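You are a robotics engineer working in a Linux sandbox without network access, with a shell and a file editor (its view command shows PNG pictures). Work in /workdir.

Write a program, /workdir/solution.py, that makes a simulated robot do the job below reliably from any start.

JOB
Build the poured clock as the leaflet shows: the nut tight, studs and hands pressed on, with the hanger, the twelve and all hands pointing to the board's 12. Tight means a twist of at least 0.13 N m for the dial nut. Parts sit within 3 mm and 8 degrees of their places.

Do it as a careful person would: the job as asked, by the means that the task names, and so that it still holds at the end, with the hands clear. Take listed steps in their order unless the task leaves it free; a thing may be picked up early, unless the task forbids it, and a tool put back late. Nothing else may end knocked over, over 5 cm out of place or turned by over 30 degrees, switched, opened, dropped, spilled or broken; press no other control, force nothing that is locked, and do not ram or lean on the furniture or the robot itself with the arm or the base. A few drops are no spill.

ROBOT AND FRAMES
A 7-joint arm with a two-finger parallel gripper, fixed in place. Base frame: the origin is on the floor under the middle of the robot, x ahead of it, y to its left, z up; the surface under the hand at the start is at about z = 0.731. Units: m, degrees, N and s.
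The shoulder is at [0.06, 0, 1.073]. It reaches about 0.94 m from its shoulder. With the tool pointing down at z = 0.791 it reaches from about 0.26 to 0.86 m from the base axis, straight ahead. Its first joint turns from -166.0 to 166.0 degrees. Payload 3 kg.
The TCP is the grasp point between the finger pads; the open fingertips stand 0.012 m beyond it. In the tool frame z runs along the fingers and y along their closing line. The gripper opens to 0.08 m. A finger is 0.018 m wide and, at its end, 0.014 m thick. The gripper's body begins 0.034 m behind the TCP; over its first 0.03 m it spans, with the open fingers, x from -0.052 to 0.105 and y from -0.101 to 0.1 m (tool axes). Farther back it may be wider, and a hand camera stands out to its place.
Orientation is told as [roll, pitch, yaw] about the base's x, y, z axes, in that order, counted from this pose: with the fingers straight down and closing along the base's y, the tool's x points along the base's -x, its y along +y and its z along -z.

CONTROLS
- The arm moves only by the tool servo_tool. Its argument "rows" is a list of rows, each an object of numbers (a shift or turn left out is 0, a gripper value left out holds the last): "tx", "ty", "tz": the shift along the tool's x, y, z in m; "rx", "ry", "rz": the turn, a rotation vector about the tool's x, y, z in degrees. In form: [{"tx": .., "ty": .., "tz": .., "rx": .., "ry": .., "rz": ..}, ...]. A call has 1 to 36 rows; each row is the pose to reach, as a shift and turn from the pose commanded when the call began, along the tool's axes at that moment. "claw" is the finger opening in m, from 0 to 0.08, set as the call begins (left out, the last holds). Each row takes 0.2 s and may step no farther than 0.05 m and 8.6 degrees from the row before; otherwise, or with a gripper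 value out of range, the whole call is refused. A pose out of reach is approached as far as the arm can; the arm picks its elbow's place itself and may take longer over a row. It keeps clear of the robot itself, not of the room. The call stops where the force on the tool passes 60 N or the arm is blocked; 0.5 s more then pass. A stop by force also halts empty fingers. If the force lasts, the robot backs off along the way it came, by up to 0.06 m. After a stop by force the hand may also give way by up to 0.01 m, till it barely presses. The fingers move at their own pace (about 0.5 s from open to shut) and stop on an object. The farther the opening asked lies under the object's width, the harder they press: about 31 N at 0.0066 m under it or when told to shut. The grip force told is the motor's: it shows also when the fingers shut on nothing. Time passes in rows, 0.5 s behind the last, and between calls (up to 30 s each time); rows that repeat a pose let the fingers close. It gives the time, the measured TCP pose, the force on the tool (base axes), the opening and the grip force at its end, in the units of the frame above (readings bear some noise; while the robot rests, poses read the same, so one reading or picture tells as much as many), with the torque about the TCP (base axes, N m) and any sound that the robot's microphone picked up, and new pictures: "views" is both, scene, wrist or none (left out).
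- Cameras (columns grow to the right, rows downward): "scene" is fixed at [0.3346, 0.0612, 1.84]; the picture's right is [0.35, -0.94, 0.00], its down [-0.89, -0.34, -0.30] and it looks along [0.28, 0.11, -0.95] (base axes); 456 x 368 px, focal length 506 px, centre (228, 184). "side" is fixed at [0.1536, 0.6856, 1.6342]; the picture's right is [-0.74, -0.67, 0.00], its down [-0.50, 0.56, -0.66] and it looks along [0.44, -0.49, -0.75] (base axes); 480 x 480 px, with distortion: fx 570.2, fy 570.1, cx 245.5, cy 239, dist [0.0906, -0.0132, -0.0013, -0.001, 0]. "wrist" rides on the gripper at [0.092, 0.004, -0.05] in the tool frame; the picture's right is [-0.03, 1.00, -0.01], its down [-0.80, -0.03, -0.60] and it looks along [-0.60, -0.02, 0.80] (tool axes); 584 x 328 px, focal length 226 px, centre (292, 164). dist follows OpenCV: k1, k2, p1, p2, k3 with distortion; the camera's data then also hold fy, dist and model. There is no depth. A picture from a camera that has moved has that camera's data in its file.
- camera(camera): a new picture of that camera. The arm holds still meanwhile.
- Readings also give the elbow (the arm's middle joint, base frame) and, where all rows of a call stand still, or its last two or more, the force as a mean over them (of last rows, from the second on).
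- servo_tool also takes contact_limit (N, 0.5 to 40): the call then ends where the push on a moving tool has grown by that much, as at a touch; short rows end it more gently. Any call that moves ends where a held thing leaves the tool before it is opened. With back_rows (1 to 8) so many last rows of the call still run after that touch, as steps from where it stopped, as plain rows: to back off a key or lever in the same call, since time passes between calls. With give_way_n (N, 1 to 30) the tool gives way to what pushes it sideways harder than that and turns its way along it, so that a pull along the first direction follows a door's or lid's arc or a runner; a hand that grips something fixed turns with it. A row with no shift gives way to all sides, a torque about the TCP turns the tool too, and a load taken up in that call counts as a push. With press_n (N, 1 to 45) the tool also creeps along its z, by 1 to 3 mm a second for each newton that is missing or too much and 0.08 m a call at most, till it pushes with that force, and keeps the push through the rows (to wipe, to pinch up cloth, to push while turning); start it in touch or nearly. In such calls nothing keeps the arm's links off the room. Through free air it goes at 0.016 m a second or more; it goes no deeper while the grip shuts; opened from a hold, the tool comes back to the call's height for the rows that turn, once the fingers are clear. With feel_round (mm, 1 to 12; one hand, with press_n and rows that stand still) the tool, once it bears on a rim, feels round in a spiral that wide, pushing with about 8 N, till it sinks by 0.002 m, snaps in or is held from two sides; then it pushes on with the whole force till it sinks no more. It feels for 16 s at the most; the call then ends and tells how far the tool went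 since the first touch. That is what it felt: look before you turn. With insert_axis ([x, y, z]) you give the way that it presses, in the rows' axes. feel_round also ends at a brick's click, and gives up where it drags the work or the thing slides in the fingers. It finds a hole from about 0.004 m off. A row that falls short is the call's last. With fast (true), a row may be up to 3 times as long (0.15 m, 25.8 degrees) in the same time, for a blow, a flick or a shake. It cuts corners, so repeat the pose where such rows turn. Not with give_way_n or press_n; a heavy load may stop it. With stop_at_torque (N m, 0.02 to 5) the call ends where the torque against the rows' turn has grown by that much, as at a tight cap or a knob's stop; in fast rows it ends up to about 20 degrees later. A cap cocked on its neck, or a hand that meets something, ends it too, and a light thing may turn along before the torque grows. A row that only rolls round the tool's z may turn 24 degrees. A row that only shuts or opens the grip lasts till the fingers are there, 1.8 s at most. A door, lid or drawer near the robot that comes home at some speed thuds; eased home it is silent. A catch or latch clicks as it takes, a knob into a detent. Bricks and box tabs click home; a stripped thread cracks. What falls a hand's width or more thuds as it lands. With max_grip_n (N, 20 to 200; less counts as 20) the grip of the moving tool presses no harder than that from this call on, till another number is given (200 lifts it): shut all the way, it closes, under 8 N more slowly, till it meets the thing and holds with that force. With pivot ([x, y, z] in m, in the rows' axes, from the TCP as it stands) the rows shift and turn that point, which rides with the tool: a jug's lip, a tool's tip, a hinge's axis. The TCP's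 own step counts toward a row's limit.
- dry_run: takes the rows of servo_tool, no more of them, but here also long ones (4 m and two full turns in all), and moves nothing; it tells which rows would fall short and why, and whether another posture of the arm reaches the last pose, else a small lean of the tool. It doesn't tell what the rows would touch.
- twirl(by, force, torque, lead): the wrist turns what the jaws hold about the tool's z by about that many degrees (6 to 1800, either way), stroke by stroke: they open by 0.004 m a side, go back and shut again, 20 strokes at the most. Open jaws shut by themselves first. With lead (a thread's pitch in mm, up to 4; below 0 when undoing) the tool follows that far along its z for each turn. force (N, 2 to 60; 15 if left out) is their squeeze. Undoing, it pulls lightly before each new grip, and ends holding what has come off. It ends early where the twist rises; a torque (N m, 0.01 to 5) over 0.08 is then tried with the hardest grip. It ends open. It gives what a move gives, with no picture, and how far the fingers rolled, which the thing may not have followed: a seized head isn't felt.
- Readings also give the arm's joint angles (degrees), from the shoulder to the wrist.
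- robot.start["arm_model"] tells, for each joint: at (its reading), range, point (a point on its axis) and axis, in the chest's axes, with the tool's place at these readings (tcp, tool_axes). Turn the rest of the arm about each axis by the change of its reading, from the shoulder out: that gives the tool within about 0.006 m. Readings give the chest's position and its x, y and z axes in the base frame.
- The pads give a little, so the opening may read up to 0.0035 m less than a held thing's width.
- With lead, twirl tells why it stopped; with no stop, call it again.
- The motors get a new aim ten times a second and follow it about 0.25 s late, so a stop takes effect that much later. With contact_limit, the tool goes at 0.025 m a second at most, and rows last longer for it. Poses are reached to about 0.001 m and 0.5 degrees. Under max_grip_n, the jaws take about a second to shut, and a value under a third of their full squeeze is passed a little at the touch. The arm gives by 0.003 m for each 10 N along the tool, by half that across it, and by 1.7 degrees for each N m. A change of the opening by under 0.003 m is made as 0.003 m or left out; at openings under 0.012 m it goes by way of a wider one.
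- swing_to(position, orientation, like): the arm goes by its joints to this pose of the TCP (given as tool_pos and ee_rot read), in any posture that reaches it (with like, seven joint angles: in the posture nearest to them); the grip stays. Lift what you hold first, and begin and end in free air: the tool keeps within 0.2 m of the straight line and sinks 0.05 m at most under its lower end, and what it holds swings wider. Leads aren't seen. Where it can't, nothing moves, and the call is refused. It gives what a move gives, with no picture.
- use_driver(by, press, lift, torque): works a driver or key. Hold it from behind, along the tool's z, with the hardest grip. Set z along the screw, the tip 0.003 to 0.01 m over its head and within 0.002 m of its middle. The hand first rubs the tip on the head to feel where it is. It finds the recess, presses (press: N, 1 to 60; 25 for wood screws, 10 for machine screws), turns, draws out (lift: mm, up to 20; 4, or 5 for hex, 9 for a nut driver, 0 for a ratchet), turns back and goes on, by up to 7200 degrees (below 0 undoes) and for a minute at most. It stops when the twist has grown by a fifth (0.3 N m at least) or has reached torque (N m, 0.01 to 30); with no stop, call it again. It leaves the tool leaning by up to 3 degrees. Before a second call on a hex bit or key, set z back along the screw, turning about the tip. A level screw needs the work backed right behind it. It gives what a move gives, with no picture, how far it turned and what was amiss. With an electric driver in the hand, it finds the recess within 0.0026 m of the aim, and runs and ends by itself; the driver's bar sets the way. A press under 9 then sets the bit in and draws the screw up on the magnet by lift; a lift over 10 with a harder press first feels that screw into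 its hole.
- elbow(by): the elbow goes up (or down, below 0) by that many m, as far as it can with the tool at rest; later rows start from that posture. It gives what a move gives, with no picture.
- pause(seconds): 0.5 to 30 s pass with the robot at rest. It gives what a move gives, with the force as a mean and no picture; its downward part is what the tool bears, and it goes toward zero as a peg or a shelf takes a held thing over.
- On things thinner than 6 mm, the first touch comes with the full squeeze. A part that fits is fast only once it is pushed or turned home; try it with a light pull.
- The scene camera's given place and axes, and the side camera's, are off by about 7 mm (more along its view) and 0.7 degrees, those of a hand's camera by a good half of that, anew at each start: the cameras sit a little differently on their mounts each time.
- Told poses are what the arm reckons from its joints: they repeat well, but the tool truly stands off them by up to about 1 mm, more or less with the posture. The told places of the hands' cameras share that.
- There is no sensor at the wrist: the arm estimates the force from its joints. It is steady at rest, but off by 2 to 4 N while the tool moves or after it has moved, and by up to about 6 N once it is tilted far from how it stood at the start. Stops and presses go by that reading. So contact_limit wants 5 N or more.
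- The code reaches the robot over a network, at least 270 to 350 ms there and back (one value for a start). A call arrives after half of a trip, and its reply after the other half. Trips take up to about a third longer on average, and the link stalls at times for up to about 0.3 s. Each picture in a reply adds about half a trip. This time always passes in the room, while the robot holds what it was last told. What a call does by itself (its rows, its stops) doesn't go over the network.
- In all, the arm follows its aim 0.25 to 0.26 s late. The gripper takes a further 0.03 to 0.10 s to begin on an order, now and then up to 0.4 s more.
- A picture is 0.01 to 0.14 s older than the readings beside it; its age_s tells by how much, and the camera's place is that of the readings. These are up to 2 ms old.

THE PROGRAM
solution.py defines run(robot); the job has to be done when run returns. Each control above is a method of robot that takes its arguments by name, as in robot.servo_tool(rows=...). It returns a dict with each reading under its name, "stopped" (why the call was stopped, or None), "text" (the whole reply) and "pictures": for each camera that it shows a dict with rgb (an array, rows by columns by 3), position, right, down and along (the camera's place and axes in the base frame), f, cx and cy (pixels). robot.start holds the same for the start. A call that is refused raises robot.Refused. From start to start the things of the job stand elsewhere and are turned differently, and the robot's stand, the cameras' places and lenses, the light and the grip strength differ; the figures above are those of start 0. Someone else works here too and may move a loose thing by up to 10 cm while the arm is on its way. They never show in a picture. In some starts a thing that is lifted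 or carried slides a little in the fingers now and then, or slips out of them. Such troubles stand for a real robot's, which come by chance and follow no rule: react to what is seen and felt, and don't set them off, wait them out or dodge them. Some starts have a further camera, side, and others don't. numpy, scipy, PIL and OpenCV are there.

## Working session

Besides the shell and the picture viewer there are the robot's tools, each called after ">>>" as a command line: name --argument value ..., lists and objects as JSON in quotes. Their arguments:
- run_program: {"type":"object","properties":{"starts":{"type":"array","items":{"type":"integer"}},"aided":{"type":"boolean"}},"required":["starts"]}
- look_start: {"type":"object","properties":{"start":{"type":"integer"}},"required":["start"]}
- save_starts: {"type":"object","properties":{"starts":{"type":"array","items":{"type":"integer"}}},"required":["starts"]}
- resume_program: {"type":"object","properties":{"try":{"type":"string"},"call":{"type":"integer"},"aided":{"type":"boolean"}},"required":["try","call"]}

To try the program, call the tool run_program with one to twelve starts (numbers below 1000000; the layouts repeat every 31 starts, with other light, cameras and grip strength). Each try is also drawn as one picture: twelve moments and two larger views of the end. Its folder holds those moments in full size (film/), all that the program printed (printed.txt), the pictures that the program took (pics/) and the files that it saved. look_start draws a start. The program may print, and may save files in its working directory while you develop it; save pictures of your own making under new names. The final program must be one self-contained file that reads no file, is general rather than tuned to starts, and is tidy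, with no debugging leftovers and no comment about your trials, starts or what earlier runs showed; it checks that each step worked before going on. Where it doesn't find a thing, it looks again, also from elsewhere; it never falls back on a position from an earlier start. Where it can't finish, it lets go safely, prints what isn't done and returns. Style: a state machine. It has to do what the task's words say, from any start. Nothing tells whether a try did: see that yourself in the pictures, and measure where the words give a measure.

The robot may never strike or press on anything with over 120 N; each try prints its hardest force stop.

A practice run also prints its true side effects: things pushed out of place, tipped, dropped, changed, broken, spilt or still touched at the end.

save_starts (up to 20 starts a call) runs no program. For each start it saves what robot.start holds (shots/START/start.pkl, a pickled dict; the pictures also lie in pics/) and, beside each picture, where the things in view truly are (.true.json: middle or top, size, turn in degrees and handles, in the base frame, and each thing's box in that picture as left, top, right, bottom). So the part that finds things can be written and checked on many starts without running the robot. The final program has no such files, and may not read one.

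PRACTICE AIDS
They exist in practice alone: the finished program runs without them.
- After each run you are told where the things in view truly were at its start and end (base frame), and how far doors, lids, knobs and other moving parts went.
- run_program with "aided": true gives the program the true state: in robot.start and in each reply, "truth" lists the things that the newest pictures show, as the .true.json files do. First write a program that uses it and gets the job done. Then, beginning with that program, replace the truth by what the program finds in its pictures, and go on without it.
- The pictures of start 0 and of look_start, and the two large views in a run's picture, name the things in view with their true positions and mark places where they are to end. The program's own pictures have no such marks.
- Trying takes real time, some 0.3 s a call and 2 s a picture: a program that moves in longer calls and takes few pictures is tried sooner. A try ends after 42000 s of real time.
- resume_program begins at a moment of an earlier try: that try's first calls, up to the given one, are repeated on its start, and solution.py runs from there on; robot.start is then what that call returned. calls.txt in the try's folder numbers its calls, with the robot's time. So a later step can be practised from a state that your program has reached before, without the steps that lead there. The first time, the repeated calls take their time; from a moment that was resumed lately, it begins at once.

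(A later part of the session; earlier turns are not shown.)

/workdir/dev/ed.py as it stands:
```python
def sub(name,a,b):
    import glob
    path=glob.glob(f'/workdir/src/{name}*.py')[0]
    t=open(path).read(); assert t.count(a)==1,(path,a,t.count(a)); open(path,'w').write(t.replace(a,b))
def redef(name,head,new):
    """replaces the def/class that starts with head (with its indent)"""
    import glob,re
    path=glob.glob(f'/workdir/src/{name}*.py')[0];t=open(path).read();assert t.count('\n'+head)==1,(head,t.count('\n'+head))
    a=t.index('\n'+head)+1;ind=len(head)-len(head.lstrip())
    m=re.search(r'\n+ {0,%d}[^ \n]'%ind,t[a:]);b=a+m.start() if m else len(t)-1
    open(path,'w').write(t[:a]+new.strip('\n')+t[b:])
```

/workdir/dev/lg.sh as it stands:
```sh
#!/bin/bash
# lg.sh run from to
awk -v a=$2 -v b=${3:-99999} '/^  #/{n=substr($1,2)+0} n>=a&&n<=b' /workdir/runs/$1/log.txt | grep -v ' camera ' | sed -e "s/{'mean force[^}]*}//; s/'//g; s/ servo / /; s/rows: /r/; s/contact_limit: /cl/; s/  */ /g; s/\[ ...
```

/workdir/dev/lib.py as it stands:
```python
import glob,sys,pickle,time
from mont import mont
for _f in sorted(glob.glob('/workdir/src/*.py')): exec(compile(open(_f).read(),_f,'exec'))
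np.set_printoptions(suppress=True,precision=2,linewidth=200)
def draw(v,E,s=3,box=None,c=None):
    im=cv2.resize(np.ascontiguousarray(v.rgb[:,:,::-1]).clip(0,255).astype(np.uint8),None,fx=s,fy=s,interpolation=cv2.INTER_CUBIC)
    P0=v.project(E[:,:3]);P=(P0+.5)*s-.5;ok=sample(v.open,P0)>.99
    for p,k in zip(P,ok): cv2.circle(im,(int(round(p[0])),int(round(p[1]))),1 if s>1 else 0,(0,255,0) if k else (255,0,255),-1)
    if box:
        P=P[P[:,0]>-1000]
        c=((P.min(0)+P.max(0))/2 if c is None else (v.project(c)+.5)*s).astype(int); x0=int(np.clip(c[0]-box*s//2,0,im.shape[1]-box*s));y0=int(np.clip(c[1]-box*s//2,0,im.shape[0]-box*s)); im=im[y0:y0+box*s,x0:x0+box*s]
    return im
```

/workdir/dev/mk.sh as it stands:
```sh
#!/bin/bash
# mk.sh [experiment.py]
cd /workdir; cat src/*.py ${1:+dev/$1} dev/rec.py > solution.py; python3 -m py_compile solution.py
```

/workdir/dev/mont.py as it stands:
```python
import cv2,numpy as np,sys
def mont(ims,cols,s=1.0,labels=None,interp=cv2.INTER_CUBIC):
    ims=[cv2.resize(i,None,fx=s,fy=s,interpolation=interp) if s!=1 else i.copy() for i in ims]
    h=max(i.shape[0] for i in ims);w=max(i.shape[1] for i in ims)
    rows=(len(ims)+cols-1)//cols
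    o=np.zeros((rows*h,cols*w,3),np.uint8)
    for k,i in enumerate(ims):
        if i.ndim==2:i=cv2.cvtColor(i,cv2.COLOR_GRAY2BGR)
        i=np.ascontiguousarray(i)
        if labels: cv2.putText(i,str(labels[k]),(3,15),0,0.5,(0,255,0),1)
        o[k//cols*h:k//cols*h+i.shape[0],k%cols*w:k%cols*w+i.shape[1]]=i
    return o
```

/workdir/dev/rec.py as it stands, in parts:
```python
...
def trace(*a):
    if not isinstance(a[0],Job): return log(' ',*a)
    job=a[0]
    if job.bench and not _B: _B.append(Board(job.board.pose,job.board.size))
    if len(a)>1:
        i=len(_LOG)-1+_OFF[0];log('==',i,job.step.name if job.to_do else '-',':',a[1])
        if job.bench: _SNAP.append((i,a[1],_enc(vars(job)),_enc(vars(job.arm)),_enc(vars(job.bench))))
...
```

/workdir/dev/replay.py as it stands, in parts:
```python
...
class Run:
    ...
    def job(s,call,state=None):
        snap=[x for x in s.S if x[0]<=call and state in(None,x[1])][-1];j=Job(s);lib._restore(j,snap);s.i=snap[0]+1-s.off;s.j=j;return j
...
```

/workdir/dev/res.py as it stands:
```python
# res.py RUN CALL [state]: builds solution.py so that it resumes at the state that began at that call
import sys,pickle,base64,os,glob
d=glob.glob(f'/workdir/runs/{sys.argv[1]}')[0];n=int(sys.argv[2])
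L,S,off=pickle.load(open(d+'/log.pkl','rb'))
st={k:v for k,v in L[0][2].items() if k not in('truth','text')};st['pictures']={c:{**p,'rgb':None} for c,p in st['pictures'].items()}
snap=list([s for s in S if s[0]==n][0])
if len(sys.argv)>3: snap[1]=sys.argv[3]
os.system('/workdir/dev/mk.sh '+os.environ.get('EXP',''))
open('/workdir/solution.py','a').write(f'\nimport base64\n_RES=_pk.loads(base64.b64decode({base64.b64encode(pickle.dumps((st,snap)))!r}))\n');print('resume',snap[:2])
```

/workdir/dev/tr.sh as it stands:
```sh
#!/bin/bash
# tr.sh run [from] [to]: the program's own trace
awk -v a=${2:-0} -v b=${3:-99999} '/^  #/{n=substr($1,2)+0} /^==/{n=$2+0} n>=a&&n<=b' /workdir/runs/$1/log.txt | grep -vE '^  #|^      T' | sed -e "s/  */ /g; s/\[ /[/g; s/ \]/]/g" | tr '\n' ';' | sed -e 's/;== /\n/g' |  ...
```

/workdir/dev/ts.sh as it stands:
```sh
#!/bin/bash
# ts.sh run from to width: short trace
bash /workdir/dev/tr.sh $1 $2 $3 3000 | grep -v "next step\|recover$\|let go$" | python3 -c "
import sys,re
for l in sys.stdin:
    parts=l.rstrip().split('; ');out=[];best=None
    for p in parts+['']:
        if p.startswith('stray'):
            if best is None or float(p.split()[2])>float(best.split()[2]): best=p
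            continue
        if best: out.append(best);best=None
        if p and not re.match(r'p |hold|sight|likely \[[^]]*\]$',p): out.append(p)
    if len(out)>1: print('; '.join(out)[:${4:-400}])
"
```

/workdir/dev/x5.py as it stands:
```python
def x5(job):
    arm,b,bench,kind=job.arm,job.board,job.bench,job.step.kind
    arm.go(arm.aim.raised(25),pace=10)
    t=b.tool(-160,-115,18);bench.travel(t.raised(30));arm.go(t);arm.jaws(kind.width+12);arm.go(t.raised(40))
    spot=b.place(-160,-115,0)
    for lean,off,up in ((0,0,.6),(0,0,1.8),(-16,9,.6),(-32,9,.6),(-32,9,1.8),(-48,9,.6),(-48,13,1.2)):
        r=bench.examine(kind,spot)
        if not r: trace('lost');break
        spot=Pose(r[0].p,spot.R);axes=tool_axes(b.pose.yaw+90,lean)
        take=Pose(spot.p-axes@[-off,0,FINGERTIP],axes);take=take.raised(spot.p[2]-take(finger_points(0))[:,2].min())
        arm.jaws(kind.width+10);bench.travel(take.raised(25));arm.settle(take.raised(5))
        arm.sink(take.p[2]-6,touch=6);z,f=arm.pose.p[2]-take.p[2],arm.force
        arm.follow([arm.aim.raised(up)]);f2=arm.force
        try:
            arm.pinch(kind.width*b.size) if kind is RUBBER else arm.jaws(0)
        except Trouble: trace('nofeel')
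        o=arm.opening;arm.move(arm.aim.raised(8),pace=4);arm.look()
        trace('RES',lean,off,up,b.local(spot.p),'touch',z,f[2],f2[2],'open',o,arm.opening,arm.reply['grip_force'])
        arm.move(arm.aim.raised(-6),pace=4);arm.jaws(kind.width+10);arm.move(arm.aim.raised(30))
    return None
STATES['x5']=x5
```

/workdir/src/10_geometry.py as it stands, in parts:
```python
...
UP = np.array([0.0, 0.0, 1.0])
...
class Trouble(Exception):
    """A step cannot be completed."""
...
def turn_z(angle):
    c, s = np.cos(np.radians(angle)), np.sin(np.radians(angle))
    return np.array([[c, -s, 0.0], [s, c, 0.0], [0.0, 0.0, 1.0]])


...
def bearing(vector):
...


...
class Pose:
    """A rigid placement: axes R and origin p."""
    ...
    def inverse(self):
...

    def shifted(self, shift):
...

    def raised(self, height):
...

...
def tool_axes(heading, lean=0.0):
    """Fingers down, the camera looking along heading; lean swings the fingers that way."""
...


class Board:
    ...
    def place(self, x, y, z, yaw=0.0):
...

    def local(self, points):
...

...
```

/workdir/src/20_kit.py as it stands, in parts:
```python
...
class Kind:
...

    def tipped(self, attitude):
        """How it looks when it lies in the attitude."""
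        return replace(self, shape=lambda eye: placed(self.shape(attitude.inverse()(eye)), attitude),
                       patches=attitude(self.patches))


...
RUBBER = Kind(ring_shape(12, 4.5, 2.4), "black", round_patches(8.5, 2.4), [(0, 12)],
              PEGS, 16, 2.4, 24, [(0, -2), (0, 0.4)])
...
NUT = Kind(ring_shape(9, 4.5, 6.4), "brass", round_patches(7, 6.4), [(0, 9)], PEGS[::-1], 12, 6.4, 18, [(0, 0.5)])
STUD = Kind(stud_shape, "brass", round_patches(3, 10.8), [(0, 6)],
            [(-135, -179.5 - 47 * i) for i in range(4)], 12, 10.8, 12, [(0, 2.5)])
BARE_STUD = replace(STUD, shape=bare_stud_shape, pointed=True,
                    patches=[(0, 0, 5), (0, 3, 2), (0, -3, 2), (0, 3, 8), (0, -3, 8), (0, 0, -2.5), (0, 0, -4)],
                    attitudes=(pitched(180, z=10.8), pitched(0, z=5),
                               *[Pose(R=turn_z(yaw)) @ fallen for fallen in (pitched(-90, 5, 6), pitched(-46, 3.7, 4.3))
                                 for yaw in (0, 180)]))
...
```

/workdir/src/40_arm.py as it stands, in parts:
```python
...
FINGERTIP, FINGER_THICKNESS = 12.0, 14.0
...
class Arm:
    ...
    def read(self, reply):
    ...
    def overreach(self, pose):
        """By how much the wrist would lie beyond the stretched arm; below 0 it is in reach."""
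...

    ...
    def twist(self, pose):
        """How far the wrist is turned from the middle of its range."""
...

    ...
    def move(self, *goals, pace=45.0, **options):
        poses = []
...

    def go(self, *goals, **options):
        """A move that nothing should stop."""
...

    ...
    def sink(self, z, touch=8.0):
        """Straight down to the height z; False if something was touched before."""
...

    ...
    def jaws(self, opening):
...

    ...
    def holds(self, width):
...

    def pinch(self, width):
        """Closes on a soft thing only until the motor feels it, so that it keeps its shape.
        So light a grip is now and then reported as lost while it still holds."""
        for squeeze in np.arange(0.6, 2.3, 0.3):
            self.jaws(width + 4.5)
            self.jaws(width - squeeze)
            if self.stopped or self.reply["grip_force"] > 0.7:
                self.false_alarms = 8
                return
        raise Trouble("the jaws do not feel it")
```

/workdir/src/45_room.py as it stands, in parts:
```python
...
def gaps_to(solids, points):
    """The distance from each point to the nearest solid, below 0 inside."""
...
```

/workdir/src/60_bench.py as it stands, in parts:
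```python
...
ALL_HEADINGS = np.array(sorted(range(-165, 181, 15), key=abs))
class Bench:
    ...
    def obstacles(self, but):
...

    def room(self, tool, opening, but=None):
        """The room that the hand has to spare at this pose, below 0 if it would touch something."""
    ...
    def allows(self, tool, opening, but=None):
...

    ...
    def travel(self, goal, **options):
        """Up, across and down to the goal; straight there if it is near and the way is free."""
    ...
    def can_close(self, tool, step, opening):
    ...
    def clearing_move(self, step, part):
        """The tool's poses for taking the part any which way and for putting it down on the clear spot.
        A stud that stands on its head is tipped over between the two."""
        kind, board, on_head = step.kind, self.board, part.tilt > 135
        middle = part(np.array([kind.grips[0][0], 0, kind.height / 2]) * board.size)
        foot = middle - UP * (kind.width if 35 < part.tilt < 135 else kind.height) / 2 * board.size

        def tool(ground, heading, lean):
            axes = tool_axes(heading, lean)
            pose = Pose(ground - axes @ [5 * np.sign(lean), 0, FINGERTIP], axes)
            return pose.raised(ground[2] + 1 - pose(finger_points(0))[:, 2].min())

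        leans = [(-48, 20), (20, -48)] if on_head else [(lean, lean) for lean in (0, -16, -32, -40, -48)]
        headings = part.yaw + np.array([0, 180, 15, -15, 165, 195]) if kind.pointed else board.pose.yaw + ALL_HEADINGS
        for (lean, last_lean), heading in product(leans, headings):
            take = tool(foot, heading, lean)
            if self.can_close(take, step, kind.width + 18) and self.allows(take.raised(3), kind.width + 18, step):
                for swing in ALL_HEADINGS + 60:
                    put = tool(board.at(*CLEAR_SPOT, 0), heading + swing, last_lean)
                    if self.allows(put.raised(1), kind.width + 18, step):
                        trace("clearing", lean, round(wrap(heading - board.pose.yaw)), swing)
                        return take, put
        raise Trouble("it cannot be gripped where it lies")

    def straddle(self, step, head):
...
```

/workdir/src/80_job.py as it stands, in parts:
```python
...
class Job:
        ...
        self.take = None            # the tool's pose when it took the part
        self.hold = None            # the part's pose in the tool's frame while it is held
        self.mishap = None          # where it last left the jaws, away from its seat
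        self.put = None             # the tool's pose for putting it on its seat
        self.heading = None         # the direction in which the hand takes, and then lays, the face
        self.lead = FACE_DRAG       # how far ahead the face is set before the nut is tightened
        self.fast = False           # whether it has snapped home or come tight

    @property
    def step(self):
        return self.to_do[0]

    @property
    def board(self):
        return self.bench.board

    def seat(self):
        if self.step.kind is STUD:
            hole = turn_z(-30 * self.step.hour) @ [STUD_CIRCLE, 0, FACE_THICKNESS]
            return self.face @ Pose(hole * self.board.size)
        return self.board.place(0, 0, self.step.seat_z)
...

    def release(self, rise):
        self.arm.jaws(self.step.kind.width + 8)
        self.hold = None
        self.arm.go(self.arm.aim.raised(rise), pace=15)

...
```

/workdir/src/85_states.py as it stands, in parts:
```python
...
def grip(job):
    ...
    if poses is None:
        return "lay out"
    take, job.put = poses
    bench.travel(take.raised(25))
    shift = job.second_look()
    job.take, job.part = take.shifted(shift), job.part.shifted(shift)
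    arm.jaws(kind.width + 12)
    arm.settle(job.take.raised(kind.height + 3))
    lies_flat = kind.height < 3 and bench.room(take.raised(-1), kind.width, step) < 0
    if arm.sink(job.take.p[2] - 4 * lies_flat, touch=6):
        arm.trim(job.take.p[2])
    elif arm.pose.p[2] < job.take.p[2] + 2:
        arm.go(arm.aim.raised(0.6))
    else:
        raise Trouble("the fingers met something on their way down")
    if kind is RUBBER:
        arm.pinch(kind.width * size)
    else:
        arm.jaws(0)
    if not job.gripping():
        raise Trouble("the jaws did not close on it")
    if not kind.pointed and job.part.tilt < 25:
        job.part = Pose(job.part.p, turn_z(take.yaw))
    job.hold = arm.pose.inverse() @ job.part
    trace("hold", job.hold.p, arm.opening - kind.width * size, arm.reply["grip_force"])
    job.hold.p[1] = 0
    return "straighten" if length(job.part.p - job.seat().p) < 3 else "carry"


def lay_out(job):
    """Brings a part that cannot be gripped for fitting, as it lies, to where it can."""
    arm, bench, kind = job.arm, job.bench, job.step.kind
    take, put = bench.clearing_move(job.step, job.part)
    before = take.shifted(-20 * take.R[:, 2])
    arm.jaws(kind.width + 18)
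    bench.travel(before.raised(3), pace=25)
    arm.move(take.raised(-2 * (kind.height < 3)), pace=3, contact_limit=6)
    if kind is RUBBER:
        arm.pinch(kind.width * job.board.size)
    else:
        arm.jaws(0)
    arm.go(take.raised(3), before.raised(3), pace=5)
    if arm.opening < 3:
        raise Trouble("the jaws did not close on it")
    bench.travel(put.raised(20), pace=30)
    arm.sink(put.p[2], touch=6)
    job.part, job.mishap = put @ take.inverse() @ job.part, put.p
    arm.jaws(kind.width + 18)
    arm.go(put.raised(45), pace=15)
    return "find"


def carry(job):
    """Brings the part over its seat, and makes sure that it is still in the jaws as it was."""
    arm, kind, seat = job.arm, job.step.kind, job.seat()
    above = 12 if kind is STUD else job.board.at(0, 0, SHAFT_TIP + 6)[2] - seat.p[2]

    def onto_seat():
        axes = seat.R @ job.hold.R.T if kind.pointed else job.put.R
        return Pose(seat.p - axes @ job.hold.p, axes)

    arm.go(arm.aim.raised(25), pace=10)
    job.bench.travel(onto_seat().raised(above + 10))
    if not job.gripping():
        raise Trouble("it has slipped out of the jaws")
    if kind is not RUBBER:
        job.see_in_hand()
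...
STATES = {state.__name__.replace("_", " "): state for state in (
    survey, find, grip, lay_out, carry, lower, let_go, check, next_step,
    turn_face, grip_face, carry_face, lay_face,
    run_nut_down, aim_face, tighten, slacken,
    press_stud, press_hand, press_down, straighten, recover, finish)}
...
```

>>> resume_program --try "039_start28" --call 65 --aided true

```text
start 28: the program ran to its end; ended at 357 s after 163 calls; force stops 0; side effects: none; picture: runs/041_start28/film.png
truly, at the start (base frame, m): clock hanger middle [0.673, 0.465, 0.77], turned -47.0 degrees; rubber washer middle [0.597, 0.393, 0.768], turned -47.0 degrees; poured clock face middle [0.911, 0.125, 0.807], turned 112.0 degrees; brass washer middle [0.557, 0.435, 0.768], turned 146.0 degrees; dial nut middle [0.544, 0.345, 0.766], turned -44.0 degrees; hour stud middle [0.739, 0.079, 0.766], turned -65.0 degrees; hour stud middle [0.77, 0.045, 0.766], turned -113.0 degrees; hour stud middle [0.801, 0.012, 0.766], turned -106.0 degrees; hour stud middle [0.832, -0.021, 0.766], turned -69.0 degrees; hour hand middle [0.46, 0.424, 0.768], turned -14.0 degrees; minute hand middle [0.559, 0.516, 0.768], turned -47.0 degrees; second hand middle [0.465, 0.52, 0.769], turned -47.0 degrees
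truly, at the end (base frame, m): clock hanger middle [0.733, 0.316, 0.808], turned -47.0 degrees; rubber washer middle [0.687, 0.121, 0.753], turned -57.0 degrees; poured clock face middle [0.915, 0.135, 0.807], turned 112.0 degrees; brass washer middle [0.561, 0.444, 0.768], turned 146.0 degrees; dial nut middle [0.549, 0.354, 0.766], turned -43.0 degrees; hour stud middle [0.745, 0.088, 0.766], turned -65.0 degrees; hour stud middle [0.776, 0.055, 0.766], turned -112.0 degrees; hour stud middle [0.806, 0.023, 0.766], turned -106.0 degrees; hour stud middle [0.838, -0.01, 0.766], turned -68.0 degrees; hour hand middle [0.463, 0.432, 0.768], turned -14.0 degrees; minute hand middle [0.562, 0.524, 0.768], turned -47.0 degrees; second hand middle [0.468, 0.528, 0.769], turned -47.0 degrees; clock work board middle [0.707, 0.291, 0.777], turned -47.0 degrees; clock movement middle [0.721, 0.304, 0.825], turned -47.0 degrees; clock leaflet middle [0.898, 0.467, 0.869], turned -47.0 degrees
```

```bash
cd /workdir/dev && grep "RES\|T rubber\|lost\|TROUBLE\|nofeel" ../runs/041_start28/log.txt | sed 's/  */ /g'
```

```text
 T rubber washer [-20.8 160. 43.9] yaw -0 tilt 0 z [42.8 44.9]
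 T rubber washer [-160.8 -116. 39.7] yaw -15 tilt 0 z [38.7 40.7]
 T rubber washer [-160.1 -115.2 9.6] yaw -15 tilt 0 z [ 8.5 10.6]
 T rubber washer [-160.8 -116. 2.3] yaw -15 tilt 0 z [0.2 3.3]
 T rubber washer [-160.1 -115.2 2.3] yaw -15 tilt 0 z [0.2 3.3]
 T rubber washer [-160.1 -115.2 3.3] yaw -15 tilt 0 z [0.2 6.4]
 T rubber washer [-160.1 -115.2 12.7] yaw -15 tilt 0 z [ 9.6 14.8]
 T rubber washer [-159.4 -114.5 12.7] yaw -15 tilt 0 z [ 9.6 14.8]
 RES 0 0 0.6 [-160.2 -114.8 -0.1] touch 1.25 1.5 0.8 open 22.0 22.0 1.4
 T rubber washer [-160.1 -115.2 5.4] yaw -15 tilt 0 z [3.3 8.5]
 T rubber washer [-160.1 -115.2 2.3] yaw -15 tilt 0 z [0.2 3.3]
 T rubber washer [-160.1 -115.2 3.3] yaw -12 tilt 3 z [0.2 6.4]
 T rubber washer [-160.1 -115.2 2.3] yaw -12 tilt 0 z [0.2 3.3]
 T rubber washer [-160.1 -115.2 3.3] yaw -12 tilt 2 z [1.2 5.4]
 T rubber washer [-160.1 -115.2 12.7] yaw -12 tilt 2 z [ 9.6 14.8]
 T rubber washer [-160.1 -115.2 11.6] yaw -12 tilt 2 z [ 9.6 14.8]
 RES 0 0 1.8 [-159.9 -114.4 -0.1] touch 1.1 -0.1 -0.4 open 22.4 22.4 0.8
 T rubber washer [-160.1 -115.2 5.4] yaw -12 tilt 2 z [3.3 7.5]
 T rubber washer [-160.1 -115.2 2.3] yaw -11 tilt 0 z [0.2 3.3]
 T rubber washer [-158.6 -115.2 2.3] yaw -11 tilt 2 z [0.2 4.4]
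 T rubber washer [-159.4 -114.5 10.6] yaw -11 tilt 2 z [ 9.6 12.7]
 RES -16 9 0.6 [-159.7 -114.3 -0.2] touch 1.14 -0.6 -0.6 open 22.4 22.4 1.2
 T rubber washer [-159.4 -114.5 5.4] yaw -11 tilt 4 z [2.3 7.5]
 T rubber washer [-159.4 -114.5 2.3] yaw -11 tilt 0 z [0.2 3.3]
 T rubber washer [-158.6 -115.2 2.3] yaw -12 tilt 1 z [0.2 3.3]
 T rubber washer [-156.4 -114.4 2.3] yaw -11 tilt 0 z [0.2 3.3]
 T rubber washer [-159.4 -114.5 3.3] yaw -11 tilt 2 z [0.2 6.4]
 T rubber washer [-156.4 -114.4 2.3] yaw -12 tilt 0 z [0.2 3.3]
 T rubber washer [-158.6 -113.7 3.3] yaw -12 tilt 1 z [0.2 6.4]
 T rubber washer [-159.4 -114.5 11.6] yaw -12 tilt 1 z [ 8.5 13.7]
 RES -32 9 0.6 [-158.5 -114.3 -0.2] touch 0.86 2.0 -0.1 open 22.0 22.0 0.9
 T rubber washer [-158.6 -113.7 6.4] yaw -12 tilt 1 z [3.3 9.6]
 T rubber washer [-153.5 -114.3 2.3] yaw -11 tilt 0 z [0.2 3.3]
 nofeel
 RES -32 9 1.8 [-152.9 -113.5 -0.3] touch 2.71 1.1 -1.2 open 20.9 20.9 0.0
 T rubber washer [-148.4 -111.9 2.3] yaw -11 tilt 0 z [0.2 3.3]
 T rubber washer [-146.9 -111.8 2.3] yaw -11 tilt 0 z [0.2 3.3]
 T rubber washer [-146.9 -111.8 2.3] yaw -10 tilt 0 z [0.2 3.3]
 nofeel
 RES -48 9 0.6 [-152.9 -113.7 -0.3] touch 2.98 -1.3 -1.3 open 20.9 20.9 0.0
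 T rubber washer [-145.5 -111.8 2.3] yaw -10 tilt 0 z [0.2 3.3]
 T rubber washer [-144.8 -111. 2.3] yaw -10 tilt 0 z [0.2 3.3]
 nofeel
 RES -48 13 1.2 [-146.8 -111.2 -0.4] touch 14.43 -1.0 -1.6 open 20.9 20.9 0.1
```

```bash
cd /workdir/dev && bash lg.sh 040_start11 118 140 210 | grep -v "^ T [^b]"; grep -h "stops so far\|60 N" ../runs/029_start17/log.txt | head -1 | cut -c1-300; bash lg.sh 029_start17 321 325 200
```

```text
 examine 1.17 0.96 [-159.4 -114.9 -0.1] 0.0
 #119 235s {r1, claw: 0.03} [-114.2 -114.5 47.4] [-0.2 0. -0. ] F [1.0, -0.4, 1.2] o 30.0 0.1 
 #120 240s {r21} [-160.1 -114.5 37.5] [0.1 0.2 90. ] F [1.5, -1.4, 0.0] o 30.0 0.0 
 #121 241s {r2} [-159.5 -114.8 21.6] [0.1 0.2 90. ] F [0.7, -0.9, -0.3] o 30.0 0.0 
 #122 242s {r1} [-159.6 -114.6 19.6] [0.1 0.2 90. ] F [2.2, 0.4, -0.2] o 30.0 0.1 
 #123 243s {r1} [-159.7 -114.9 17. ] [0.1 0.2 90. ] F [2.5, 0.3, 0.7] o 30.0 0.1 
 #124 245s {r4, cl6} [-159.6 -114.7 12.6] [0. 0.2 90. ] F [3.8, 0.1, 0.8] o 30.0 0.1 stopped in row 3: touch
 #125 246s {r1} [-159.6 -114.9 12.6] [0.1 0.2 90. ] F [4.2, 0.4, 0.2] o 30.0 0.2 
 #126 247s {r1, claw: 0.0} [-160.8 -113.5 12.9] [0.7 -0.2 90.1] F [1.4, -0.8, 1.7] o 0.0 46.7 stopped in row 1: the force on the tool passed its limit at 377 N (the readings are from after the stop); the comman
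 T brass [-132.3 -124.1 0.4] yaw 144 tilt 0 z [-0.7 1.4]
 #127 248s {r3} [-160. -114. 21.6] [0.7 -0.2 90. ] F [1.3, -0.9, -0.7] o 0.0 46.0 
 RES 0 0 0.6 [-159.4 -114.9 -0.1] touch 0.44 0.8 0.2 open 0.0 0.0 46.0
 #129 250s {r2} [-160.1 -114. 14.9] [0.7 -0.2 90. ] F [3.3, -0.1, 1.0] o 0.0 47.2 
 #130 251s {r1, claw: 0.03} [-160.2 -113.8 15.6] [0.6 -0.2 90. ] F [3.1, -0.4, 1.0] o 30.0 0.1 
 #131 252s {r1} [-161.2 -113.4 45.3] [0.7 -0.2 90. ] F [1.5, -1.2, -0.7] o 30.0 0.1 
 #132 258s {r21, claw: 0.06} [-113. -115.4 47.6] [-0.1 0.1 -0. ] F [1.1, 1.2, -0.9] o 60.1 0.0 
 examine 0.33 0.2 [-137.8 -123.7 -0.1] 0.0
 lost
  #325 632s servo {'rows': 1, 'claw': 0.0} [-135.  -319.1   28.5] [  0.1   8.  104.8] F [-1.0, -0.7, 3.8] o 9.7 56.8 stopped in row 1: the force on the tool passed its limit at 60 N (the readings are from after the stop); the commanded pose is now the measured one {'stops so far': '1, the hardest at
 #321 627s {r1} [-134.4 -317.9 45.8] [0.1 7.9 104.8] F [0.2, 0.0, 1.3] o 24.0 0.0 
 #322 628s {r1} [-134.8 -319. 44.2] [0.1 7.9 104.8] F [-0.2, 0.8, 2.4] o 24.0 0.0 
 #323 629s {r1} [-135.2 -318.8 41.7] [0.1 7.9 104.8] F [-0.3, 0.2, 1.0] o 24.0 0.1 
 #324 631s {r5, cl8.0} [-135.1 -318.9 27.7] [0.1 7.9 104.8] F [-0.3, 0.7, 1.8] o 24.0 0.0 
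 #325 632s {r1, claw: 0.0} [-135. -319.1 28.5] [0.1 8. 104.8] F [-1.0, -0.7, 3.8] o 9.7 56.8 stopped in row 1: the force on the tool passed its limit at 60 N (the readings are from after the stop); th
 T rubber [-0.4 -1.8 69.8] yaw -18 tilt 0 z [68.8 70.8]
 T poured face [0.2 -1. 73.9] yaw 0 tilt 0 z [70.8 77. ]
 T brass [-1.2 -1.2 78. ] yaw 178 tilt 0 z [77. 79.]
 T dial nut [-0.4 -1.8 82.1] yaw 142 tilt 0 z [79. 85.2]
 T hour stud [-71.2 -1.4 80.1] yaw -126 tilt 0 z [71.8 87.3]
 T hour hand [-106.5 281.6 18.4] yaw 160 tilt 0 z [15.3 21.5]
 T work board [-20.4 -1.3 28.7] yaw 0 tilt 0 z [-14.5 70.8]
 T movement [-0.4 -1.8 78. ] yaw 0 tilt 0 z [51.3 104.8]
 hold [-1. -0.2 15.7] -1.97 56.8
== 325 stud at 9 : carry
```

```bash
cd /workdir/dev && python3 - <<'E'
t=open('x5.py').read()
t=t.replace("((0,0,.6),(0,0,1.8),(-16,9,.6),(-32,9,.6),(-32,9,1.8),(-48,9,.6),(-48,13,1.2))","((0,0,-1),(0,0,-.5),(0,0,.3),(0,0,-2),(-16,7,-1),(-30,7,-1))")
t=t.replace("arm.pinch(kind.width*b.size) if kind is RUBBER else arm.jaws(0)","arm.pinch(kind.width*b.size)")
open('x5.py','w').write(t)
E
EXP=x5.py python3 res.py 039_start11 111 x5
```

```text
resume [111, 'x5']
```

>>> resume_program --try "039_start11" --call 111 --aided true

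```text
start 11: the program ran to its end; ended at 413 s after 118 calls; force stops 0; side effects: the hand isn't clear of clock face; picture: runs/042_start11/film.png
truly, at the start (base frame, m): clock hanger middle [0.15, 0.771, 0.76], turned -3.0 degrees; rubber washer middle [0.144, 0.664, 0.758], turned -3.0 degrees; poured clock face middle [0.568, 0.683, 0.798], turned 166.0 degrees; brass washer middle [0.085, 0.668, 0.758], turned 161.0 degrees; dial nut middle [0.14, 0.592, 0.756], turned -178.0 degrees; hour stud middle [0.471, 0.531, 0.756], turned -83.0 degrees; hour stud middle [0.517, 0.529, 0.756], turned -122.0 degrees; hour stud middle [0.563, 0.526, 0.756], turned 26.0 degrees; hour stud middle [0.609, 0.523, 0.756], turned 88.0 degrees; hour hand middle [0.022, 0.589, 0.758], turned -10.0 degrees; minute hand middle [0.026, 0.724, 0.758], turned -176.0 degrees; second hand middle [-0.044, 0.666, 0.76], turned -3.0 degrees
truly, at the end (base frame, m): poured clock face middle [0.301, 0.676, 0.813], turned 2.0 degrees; brass washer middle [0.406, 0.519, 0.742], turned 166.0 degrees; dial nut middle [0.14, 0.592, 0.756], turned -178.0 degrees; hour stud middle [0.471, 0.532, 0.756], turned -83.0 degrees; hour stud middle [0.517, 0.529, 0.756], turned -122.0 degrees; hour hand middle [0.022, 0.589, 0.758], turned -10.0 degrees; minute hand middle [0.026, 0.724, 0.758], turned -176.0 degrees; second hand middle [-0.044, 0.666, 0.76], turned -3.0 degrees; clock work board middle [0.301, 0.656, 0.768], turned -3.0 degrees; clock movement middle [0.301, 0.676, 0.817], turned -3.0 degrees; clock leaflet middle [0.336, 0.929, 0.858], turned -3.0 degrees
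```

```bash
cd /workdir/dev && grep "RES\|T brass\|lost\|TROUBLE\|nofeel" ../runs/042_start11/log.txt | sed 's/  */ /g; s/T brass washer//; s/ z .*//' | tr '\n' ';' | sed 's/RES/\nRES/g'; echo; bash lg.sh 042_start11 124 136 130
```

```text
  [-21.5 220.4 41.1] yaw 164 tilt 0;  [-159.4 -114.5 38.1] yaw 164 tilt 0;  [-159.3 -115.5 8.5] yaw 164 tilt 0;  [-160.4 -114.5 0.4] yaw 164 tilt 0;  [-160.4 -114.5 7.5] yaw 164 tilt 0; 
RES 0 0 -1 [-160.1 -115.1 -0.1] touch 0.54 0.3 2.3 open 19.1 19.1 2.0;  [-160.4 -114.5 1.4] yaw 164 tilt 0;  [-160.4 -114.5 0.4] yaw 164 tilt 0;  [-160.4 -114.5 7.5] yaw 164 tilt 0; 
RES 0 0 -0.5 [-160.2 -115.1 -0.2] touch 0.51 3.3 2.7 open 19.1 19.1 3.7;  [-160.4 -114.5 2.4] yaw 164 tilt 0;  [-160.4 -114.5 0.4] yaw 164 tilt 0;  [-159.3 -115.5 0.4] yaw 167 tilt 0;  [-160.3 -115.6 8.5] yaw 167 tilt 0;  [-159.3 -115.5 8.5] yaw 167 tilt 0; 
RES 0 0 0.3 [-159.9 -115. -0.2] touch 0.67 0.3 0.0 open 19.1 19.1 1.3;  [-160.3 -115.6 2.4] yaw 167 tilt 0;  [-159.3 -115.5 0.4] yaw 167 tilt 0;  [-159.3 -115.5 6.5] yaw 167 tilt 0; 
RES 0 0 -2 [-159.7 -115.4 -0.3] touch 0.43 -0.5 2.6 open 19.1 19.1 0.9;  [-160.4 -114.5 0.4] yaw 167 tilt 0;  [-159.4 -114.5 0.4] yaw 169 tilt 0;  [-159.4 -114.5 0.4] yaw 168 tilt 0;  [-160.4 -114.5 7.5] yaw 168 tilt 0; 
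RES -16 7 -1 [-159.7 -115.1 -0.3] touch 0.68 0.8 2.7 open 19.1 19.1 4.4;  [-159.4 -114.5 1.4] yaw 168 tilt 0;  [-159.4 -114.5 0.4] yaw 168 tilt 0;  [-157.3 -115.4 0.4] yaw 169 tilt 0;  [-152.2 -115.1 0.4] yaw 169 tilt 0;  [-153.2 -115.1 0.4] yaw 169 tilt 0;  [-152.2 -115.1 0.4] yaw 169 tilt 0;  [-153.2 -115.1 0.4] yaw 169 tilt 0;  [-152.2 -115.1 0.4] yaw 169 tilt 0; nofeel; 
RES -30 7 -1 [-159.6 -114.9 -0.4] touch 1.66 0.6 2.9 open 17.2 17.2 0.2;
 #124 245s {r4, cl6} [-160.2 -115.1 12.7] [-0.1 -0.1 90.2] F [2.9, 0.1, 0.3] o 30.0 0.1 stopped in row 4: touch
 #125 246s {r1} [-160.1 -115.1 12.7] [0. 0. 90.2] F [2.7, -0.2, 2.3] o 30.0 0.1 
 #126 247s {r1, claw: 0.0241} [-159.9 -115.1 12.6] [0. 0. 90.2] F [3.0, 0.4, 2.4] o 24.1 0.0 
 #127 249s {r1, claw: 0.019} [-159.9 -115.1 12.6] [0. 0. 90.2] F [2.9, 0.0, 2.6] o 19.1 1.6 
 #128 250s {r3} [-160.1 -115.1 19.8] [0. 0. 90.2] F [3.1, -1.3, -0.7] o 19.1 2.0 
 T brass [-160.4 -114.5 7.5] yaw 164 tilt 0 z [6.5 8.5]
 RES 0 0 -1 [-160.1 -115.1 -0.1] touch 0.54 0.3 2.3 open 19.1 19.1 2.0
 #130 252s {r2} [-160.4 -115. 13.1] [0. 0. 90.2] F [0.7, -0.9, 0.6] o 19.1 1.6 
 T brass [-160.4 -114.5 1.4] yaw 164 tilt 0 z [0.4 2.4]
 #131 253s {r1, claw: 0.03} [-160.4 -115. 13.4] [0. 0. 90.2] F [0.7, -1.0, 0.3] o 30.4 0.1 
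 T brass [-160.4 -114.5 0.4] yaw 164 tilt 0 z [-0.7 1.4]
 #132 254s {r1} [-160.2 -114.6 44.5] [0. 0. 90.2] F [1.2, -2.6, 0.3] o 30.4 0.0 
 #133 260s {r21, claw: 0.06} [-114.7 -114.6 46.9] [-0.2 0. -0.2] F [1.2, -1.1, 0.4] o 60.4 0.0 
 examine 1.18 1.0 [-160.2 -115.1 -0.2] 0.0
 #135 261s {r1, claw: 0.03} [-114.5 -114.8 47.1] [-0.2 0. -0.1] F [1.2, -1.2, 0.4] o 30.4 0.0 
 #136 266s {r21} [-160.3 -114.8 37. ] [0. 0.3 89.8] F [0.6, 0.4, -1.3] o 30.4 0.0 
```

```bash
cd /workdir/dev && cat > /tmp/e.py <<'E'
from ed import *
redef('40','    def pinch(','''
    def shut(self, width):
        """Closes hard on a thing, but eases up to it first: jaws that meet it at speed strike a blow."""
        self.jaws(width - 0.3)
        self.jaws(0)

    def pinch(self, width):
        """Closes on a soft or very low thing only until the motor feels it.
        So light a grip is now and then reported as lost while it still holds."""
        for squeeze in np.arange(0.6, 2.3, 0.3):
            self.jaws(width + 4.5)
            self.jaws(width - squeeze)
            if self.stopped or self.reply["grip_force"] > 0.7:
                self.false_alarms = 8
                return
        raise Trouble("the jaws do not feel it")
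''')
sub('75','    arm.jaws(0)\n','    arm.shut(NUT.width * board.size)\n')
sub('80','''    def release(self, rise):''','''    def close_on_part(self, on_the_ground):
        """A hard grip would fold the rubber washer, and ride up over any thin part that lies on the ground."""
        kind = self.step.kind
        close = self.arm.pinch if kind is RUBBER or (kind.thin and on_the_ground) else self.arm.shut
        close(kind.width * self.board.size)

    def release(self, rise):''')
sub('20','''    def tipped(self, attitude):''','''    @property
    def thin(self):
        return self.height < 3

    def tipped(self, attitude):''')
sub('85','''    lies_flat = kind.height < 3 and bench''','''    lies_flat = kind.thin and bench''')
sub('85','''    elif arm.pose.p[2] < job.take.p[2] + 2:
        arm.go(arm.aim.raised(0.6))
    else:
        raise Trouble("the fingers met something on their way down")
    if kind is RUBBER:
        arm.pinch(kind.width * size)
    else:
        arm.jaws(0)
''','''    elif arm.pose.p[2] > job.take.p[2] + 2:
        raise Trouble("the fingers met something on their way down")
    job.close_on_part(lies_flat)
''')
redef('85','def lay_out(','''
def lay_out(job):
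    """Brings a part that cannot be gripped for fitting, as it lies, to where it can."""
    arm, bench, kind = job.arm, job.bench, job.step.kind
    poses = bench.clearing_move(job.step, job.part)
    if poses is None:
        return "drag out"
    take, put = poses
    before = take.shifted(-20 * take.R[:, 2])
    arm.jaws(kind.width + 18)
    bench.travel(before.raised(3), pace=25)
    arm.move(take.raised(-3 * kind.thin), pace=3, contact_limit=6)
    job.close_on_part(True)
    arm.go(take.raised(3), before.raised(3), pace=5)
    if arm.opening < 3:
        raise Trouble("the jaws did not close on it")
    bench.travel(put.raised(20), pace=30)
    arm.sink(put.p[2], touch=6)
    job.part, job.mishap = put @ take.inverse() @ job.part, put.p
    arm.jaws(kind.width + 18)
    arm.go(put.raised(45), pace=15)
    return "find"


def drag_out(job):
    """Drags a part that lies where the jaws have no room into the open, under the shut fingertips."""
    arm = job.arm
    on_top, shift = job.bench.dragging_move(job.step, job.part)
    arm.jaws(0)
    job.bench.travel(on_top.raised(5), pace=25)
    arm.sink(on_top.p[2] - 4, touch=6)
    arm.move(arm.aim.raised(-1.2), arm.aim.raised(-1.2).shifted(shift), pace=4, contact_limit=20)
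    arm.go(arm.aim.raised(10))
    job.part = job.part.shifted(shift)
    job.mishap = job.part.p
    return "find"
''')
sub('85','lay_out, carry','lay_out, drag_out, carry')
sub('60','''for taking the part any which way and for putting it down on the clear spot.''','''for taking the part any which way and for putting it on the clear spot, or None.''')
sub('60','''        leans = [(-48, 20), (20, -48)] if on_head else [(lean, lean) for lean in (0, -16, -32, -40, -48)]
''','''        leans = [(lean, lean) for lean in ((0, -16) if kind.thin else (0, -16, -32, -40, -48))]
''')
sub('60','in product(leans, headings):','in product([(-48, 20), (20, -48)] if on_head else leans, headings):')
sub('60','''        raise Trouble("it cannot be gripped where it lies")
''','''        return None

    def dragging_move(self, step, part):
        """The shut fingertips on top of the part, and the shortest shift that brings it where the hand has room."""
        kind, inward = step.kind, bearing(self.board.pose.p - part.p)
        top = part.p + UP * kind.height * self.board.size
        leaning = [Pose(top - axes @ [-8, 0, FINGERTIP], axes)
                   for lean in (-20, -32, -40, -48) for axes in (tool_axes(inward + swing, lean) for swing in ALL_HEADINGS[:7])]
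        leaning = [tool for tool in leaning if all(self.allows(tool.raised(rise), 0, step) for rise in (0.5, 5))]
        upright = [Pose(top + UP * FINGERTIP, tool_axes(heading))
                   for heading in ((part.yaw, part.yaw + 180) if kind.pointed else (inward,))]
        for distance, swing in product(range(30, 160, 20), ALL_HEADINGS[:11]):
            shift = -turn_z(inward + swing)[:, 0] * distance
            if any(self.can_close(tool.shifted(shift * 0.8), step, kind.width + 18)
                   and self.can_close(tool.shifted(shift), step, kind.width + 18) for tool in upright):
                for tool in leaning:
                    if all(self.allows(tool.shifted(shift * share).raised(0.5), 0, step) for share in np.linspace(0.1, 1, 10)):
                        trace("dragging", distance, swing, tool.tilt)
                        return tool, shift
        raise Trouble("it cannot be reached where it lies")
''')
E
PYTHONPATH=. python3 /tmp/e.py; python3 res.py 039_start11 118
```

```text
resume [118, 'find']
```

```bash
cd /workdir/dev && cat > x6.py <<'E'

STATES['next step']=lambda job:None
E
EXP=x6.py python3 res.py 039_start11 118
```

```text
resume [118, 'find']
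```

>>> resume_program --try "039_start11" --call 118 --aided true

```text
start 11: the program ran to its end; ended at 353 s after 47 calls; force stops 0; side effects: none; picture: runs/043_start11/film.png
truly, at the start (base frame, m): clock hanger middle [0.15, 0.771, 0.76], turned -3.0 degrees; rubber washer middle [0.144, 0.664, 0.758], turned -3.0 degrees; poured clock face middle [0.568, 0.683, 0.798], turned 166.0 degrees; brass washer middle [0.085, 0.668, 0.758], turned 161.0 degrees; dial nut middle [0.14, 0.592, 0.756], turned -178.0 degrees; hour stud middle [0.471, 0.531, 0.756], turned -83.0 degrees; hour stud middle [0.517, 0.529, 0.756], turned -122.0 degrees; hour stud middle [0.563, 0.526, 0.756], turned 26.0 degrees; hour stud middle [0.609, 0.523, 0.756], turned 88.0 degrees; hour hand middle [0.022, 0.589, 0.758], turned -10.0 degrees; minute hand middle [0.026, 0.724, 0.758], turned -176.0 degrees; second hand middle [-0.044, 0.666, 0.76], turned -3.0 degrees
truly, at the end (base frame, m): poured clock face middle [0.303, 0.675, 0.813], turned 0.0 degrees; brass washer middle [0.18, 0.671, 0.742], turned 161.0 degrees; dial nut middle [0.14, 0.592, 0.756], turned -178.0 degrees; hour hand middle [0.022, 0.589, 0.758], turned -10.0 degrees; minute hand middle [0.026, 0.724, 0.758], turned -176.0 degrees; second hand middle [-0.044, 0.666, 0.76], turned -3.0 degrees; clock movement middle [0.302, 0.675, 0.817], turned -3.0 degrees; clock work board middle [0.301, 0.655, 0.768], turned -3.0 degrees; clock leaflet middle [0.336, 0.929, 0.858], turned -3.0 degrees
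brass washer, drag out: it cannot be reached where it lies
brass washer, drag out: it cannot be reached where it lies
brass washer, drag out: it cannot be reached where it lies
brass washer, drag out: it cannot be reached where it lies
brass washer, drag out: it cannot be reached where it lies
Not done: brass washer, dial nut, stud at 12, stud at 6, stud at 3, stud at 9, hour hand, minute hand, second hand
```

```bash
cd /workdir/dev && EXP=x6.py python3 res.py 039_start28 73
```

```text
resume [73, 'find']
```

>>> resume_program --try "039_start28" --call 73 --aided true

```text
start 28: the program ran to its end; ended at 259 s after 48 calls; force stops 0; side effects: none; picture: runs/044_start28/film.png
truly, at the start (base frame, m): clock hanger middle [0.673, 0.465, 0.77], turned -47.0 degrees; rubber washer middle [0.597, 0.393, 0.768], turned -47.0 degrees; poured clock face middle [0.911, 0.125, 0.807], turned 112.0 degrees; brass washer middle [0.557, 0.435, 0.768], turned 146.0 degrees; dial nut middle [0.544, 0.345, 0.766], turned -44.0 degrees; hour stud middle [0.739, 0.079, 0.766], turned -65.0 degrees; hour stud middle [0.77, 0.045, 0.766], turned -113.0 degrees; hour stud middle [0.801, 0.012, 0.766], turned -106.0 degrees; hour stud middle [0.832, -0.021, 0.766], turned -69.0 degrees; hour hand middle [0.46, 0.424, 0.768], turned -14.0 degrees; minute hand middle [0.559, 0.516, 0.768], turned -47.0 degrees; second hand middle [0.465, 0.52, 0.769], turned -47.0 degrees
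truly, at the end (base frame, m): clock hanger middle [0.729, 0.306, 0.808], turned -47.0 degrees; rubber washer middle [0.674, 0.328, 0.753], turned -57.0 degrees; poured clock face middle [0.911, 0.125, 0.807], turned 112.0 degrees; brass washer middle [0.557, 0.435, 0.768], turned 146.0 degrees; dial nut middle [0.544, 0.345, 0.766], turned -44.0 degrees; hour hand middle [0.46, 0.424, 0.768], turned -14.0 degrees; minute hand middle [0.559, 0.516, 0.768], turned -47.0 degrees; second hand middle [0.465, 0.52, 0.769], turned -47.0 degrees; clock movement middle [0.716, 0.293, 0.825], turned -47.0 degrees; clock leaflet middle [0.892, 0.458, 0.869], turned -47.0 degrees; clock work board middle [0.702, 0.281, 0.777], turned -47.0 degrees
rubber washer, drag out: it cannot be reached where it lies
rubber washer, drag out: it cannot be reached where it lies
rubber washer, drag out: it cannot be reached where it lies
rubber washer, drag out: it cannot be reached where it lies
rubber washer, drag out: it cannot be reached where it lies
Not done: rubber washer, face, brass washer, dial nut, stud at 12, stud at 6, stud at 3, stud at 9, hour hand, minute hand, second hand
```

```bash
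cd /workdir/dev && for r in 043_start11 044_start28; do bash ts.sh $r 0 999 300 | head -14; done
```

```text
== 118 brass washer : find; stray 0.53 0.35 [-20.4 221.8 9.8] -180.0 0.0; likely [30 90 0] 1.16@-11,123; stray 1.12 0.95 [-11.8 123.7 -0.5] 0.0 0.0
130 brass washer : drag out; TROUBLE drag out it cannot be reached where it lies
133 brass washer : find; stray 1.13 0.91 [-12. 123.7 -0.5] 0.0 0.0
137 brass washer : drag out; TROUBLE drag out it cannot be reached where it lies
140 brass washer : find; stray 1.13 0.91 [-11.9 123.8 -0.5] 0.0 0.0
144 brass washer : drag out; TROUBLE drag out it cannot be reached where it lies
147 brass washer : find; stray 1.13 0.94 [-11.7 123.5 -0.6] 0.0 0.0
151 brass washer : drag out; TROUBLE drag out it cannot be reached where it lies
154 brass washer : find; stray 1.13 0.9 [-11.6 124. -0.5] 0.0 0.0
158 brass washer : drag out; TROUBLE drag out it cannot be reached where it lies
== 73 rubber washer : find; stray 0.6 0.35 [-20.1 159.9 6.8] -165.0 0.0; likely [-0. 70. 0.] 1.10@-7,57; stray 1.13 0.82 [-7.6 56.3 -0.3] 0.0 0.0
86 rubber washer : drag out; TROUBLE drag out it cannot be reached where it lies
89 rubber washer : find; stray 1.13 0.81 [-7.4 56.5 -0.3] 0.0 0.0
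93 rubber washer : drag out; TROUBLE drag out it cannot be reached where it lies
96 rubber washer : find; stray 1.14 0.86 [-7.2 56.4 -0.1] 0.0 0.0
100 rubber washer : drag out; TROUBLE drag out it cannot be reached where it lies
103 rubber washer : find; stray 1.13 0.82 [-7.3 56.3 -0.2] 0.0 0.0
107 rubber washer : drag out; TROUBLE drag out it cannot be reached where it lies
110 rubber washer : find; stray 1.13 0.83 [-7.4 56.5 -0.3] 0.0 0.0
114 rubber washer : drag out; TROUBLE drag out it cannot be reached where it lies
```

```bash
cd /workdir/dev && cat > t20.py <<'E'
from replay import *
import lib
for r,c in(('043_start11',130),('044_start28',86)):
    R=Run(r);j=R.job(c,'drag out');B=j.bench;b=j.board;part=j.part;step=j.step
    inward=bearing(b.pose.p-part.p);top=part.p+UP*step.kind.height*b.size
    for lean in(-20,-32,-40,-48):
        row=[]
        for sw in(-75,-60,-45,-30,-15,0,15,30,45,60,75):
            ax=tool_axes(inward+sw,lean);t=Pose(top-ax@[-8,0,12],ax).raised(.5)
            row.append('%5.1f%s%s'%(B.room(t,0,step),'R'*int(j.arm.overreach(t)>-8),'T'*int(j.arm.twist(t)>160)))
        print(lean,*row)
E
python3 t20.py
```

```text
-20 -24.7T -21.3T  -7.1T  -6.8  -5.0  -5.0  -5.0  -5.0  -7.1 -18.5 -23.3
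-32 -23.7T -25.4T -12.3T  -7.8  -7.6  -7.2  -8.5  -7.0 -10.8 -24.5R -22.5R
-40 -25.3T -29.9T -19.6T  -9.3 -11.3 -10.6 -10.8  -9.3 -19.6R -29.9R -23.2R
-48 -23.5T -34.5T -25.7T -16.1 -19.4 -16.8 -18.4 -17.7R -24.4R -34.3R -23.8R
-20 -12.1T -12.1T -12.1  -7.2  -0.3 -24.2  -4.9 -12.1 -12.1 -12.1 -12.1
-32 -15.9T -16.7T -16.7 -15.4  -9.1  -7.9 -11.4 -16.7R -16.7R -16.7R -14.1R
-40 -14.7T -20.7T -20.7 -20.4 -14.4 -11.7 -16.3R -20.7R -20.7R -20.6R -14.8R
-48 -15.2T -21.1T -25.4 -24.7 -17.7 -16.4 -20.7R -24.5R -25.4R -21.5R -14.6R
```

```bash
cd /workdir/dev && cat > /tmp/e.py <<'E'
from ed import *
redef('60','    def dragging_move(','''
    def dragging_move(self, step, part):
        """The shut fingertips on top of the part, and the shortest shift that brings it where the hand has room."""
        kind, outward = step.kind, bearing(part.p - self.board.pose.p)
        top = part.p + UP * kind.height * self.board.size

        def free(tools):
            return all(self.allows(tool.raised(0.5), 0, step) for tool in tools)

        leaning = [Pose(top, tool_axes(outward + swing, lean)) @ Pose([8, 0, -FINGERTIP])
                   for lean in (-20, -30, -38, -46) for swing in ALL_HEADINGS[:9]]
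        leaning = [tool for tool in leaning if free([tool, tool.raised(5)])]
        upright = [Pose(top + UP * FINGERTIP, tool_axes(heading + (part.yaw if kind.pointed else outward)))
                   for heading in (0, 180)]
        for distance, swing in product(range(30, 200, 20), ALL_HEADINGS[:13]):
            shift = turn_z(outward + swing)[:, 0] * distance
            if any(all(self.can_close(tool.shifted(shift * share), step, kind.width + 18) for share in (0.8, 1))
                   for tool in upright):
                for tool in leaning:
                    if free(tool.shifted(shift * share) for share in np.linspace(0.1, 1, 10)):
                        trace("dragging", distance, swing, tool.tilt)
                        return tool, shift
        raise Trouble("it cannot be reached where it lies")
''')
E
PYTHONPATH=. python3 /tmp/e.py; cat > t20.py <<'E'
from replay import *
import lib
lib.trace=lambda *a:None
for r,c in(('043_start11',130),('044_start28',86),('039_start30',512),('038_start8',243)):
    R=Run(r);j=R.job(c);B=j.bench;b=j.board;step=j.step;print(step.name);rng=np.random.default_rng(0)
    for y in range(50,260,25):
        row=''
        for x in range(-120,90,20):
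            if step.kind is STUD: part=b.place(x,-y,0,rng.uniform(0,360))@BARE_STUD.attitudes[rng.integers(6)]
            else: part=b.place(x,y,0,rng.uniform(0,360))
            if gaps_to(B.obstacles(step)[2:],b.local([part.p]))[0]<step.kind.width/2: row+='#';continue
            try: row+='c' if B.clearing_move(step,part) else 'd' if B.dragging_move(step,part) else '?'
            except Trouble: row+='.'
        print(y,row)
E
OMP_NUM_THREADS=1 python3 t20.py | pr -4 -t -w 100
```

```text
brass washer		 rubber washer		  minute hand		   stud at 12
50 dd.##...##.		 50 cdd##...##.		  50 dc.##...##.	   50 ccc#.....#.
75 ddd........		 75 ccdddddd...		  75 cccd.......	   75 ccccdd.....
100 cdd........		 100 cccdcccccdc	  100 dddcddd....	   100 cccccdd....
125 cccdddddddc		 125 ccccccccccc	  125 cdcccccdcd.	   125 cccccdc....
150 c#ccd#ccd##		 150 c##cc#ccc##	  150 c#ddd#dcd##	   150 cccccc.....
175 c#ccc#ccc##		 175 c#ccc#ccc##	  175 ddccd.ccdc.	   175 #cccdcc.ccc
200 ccccccccccc		 200 ccccccccccc	  200 cccccdccccc	   200 #ccccccccc.
225 ccccc#ccccc		 225 ccccc#ccccc	  225 ccccc#dcccc	   225 #cccccc....
250 ccccccccccc		 250 ccccccccccc	  250 dcccccdcccc	   250 #ccccc####.
```

```bash
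cd /workdir/dev && EXP=x6.py python3 res.py 039_start28 73
```

```text
resume [73, 'find']
```

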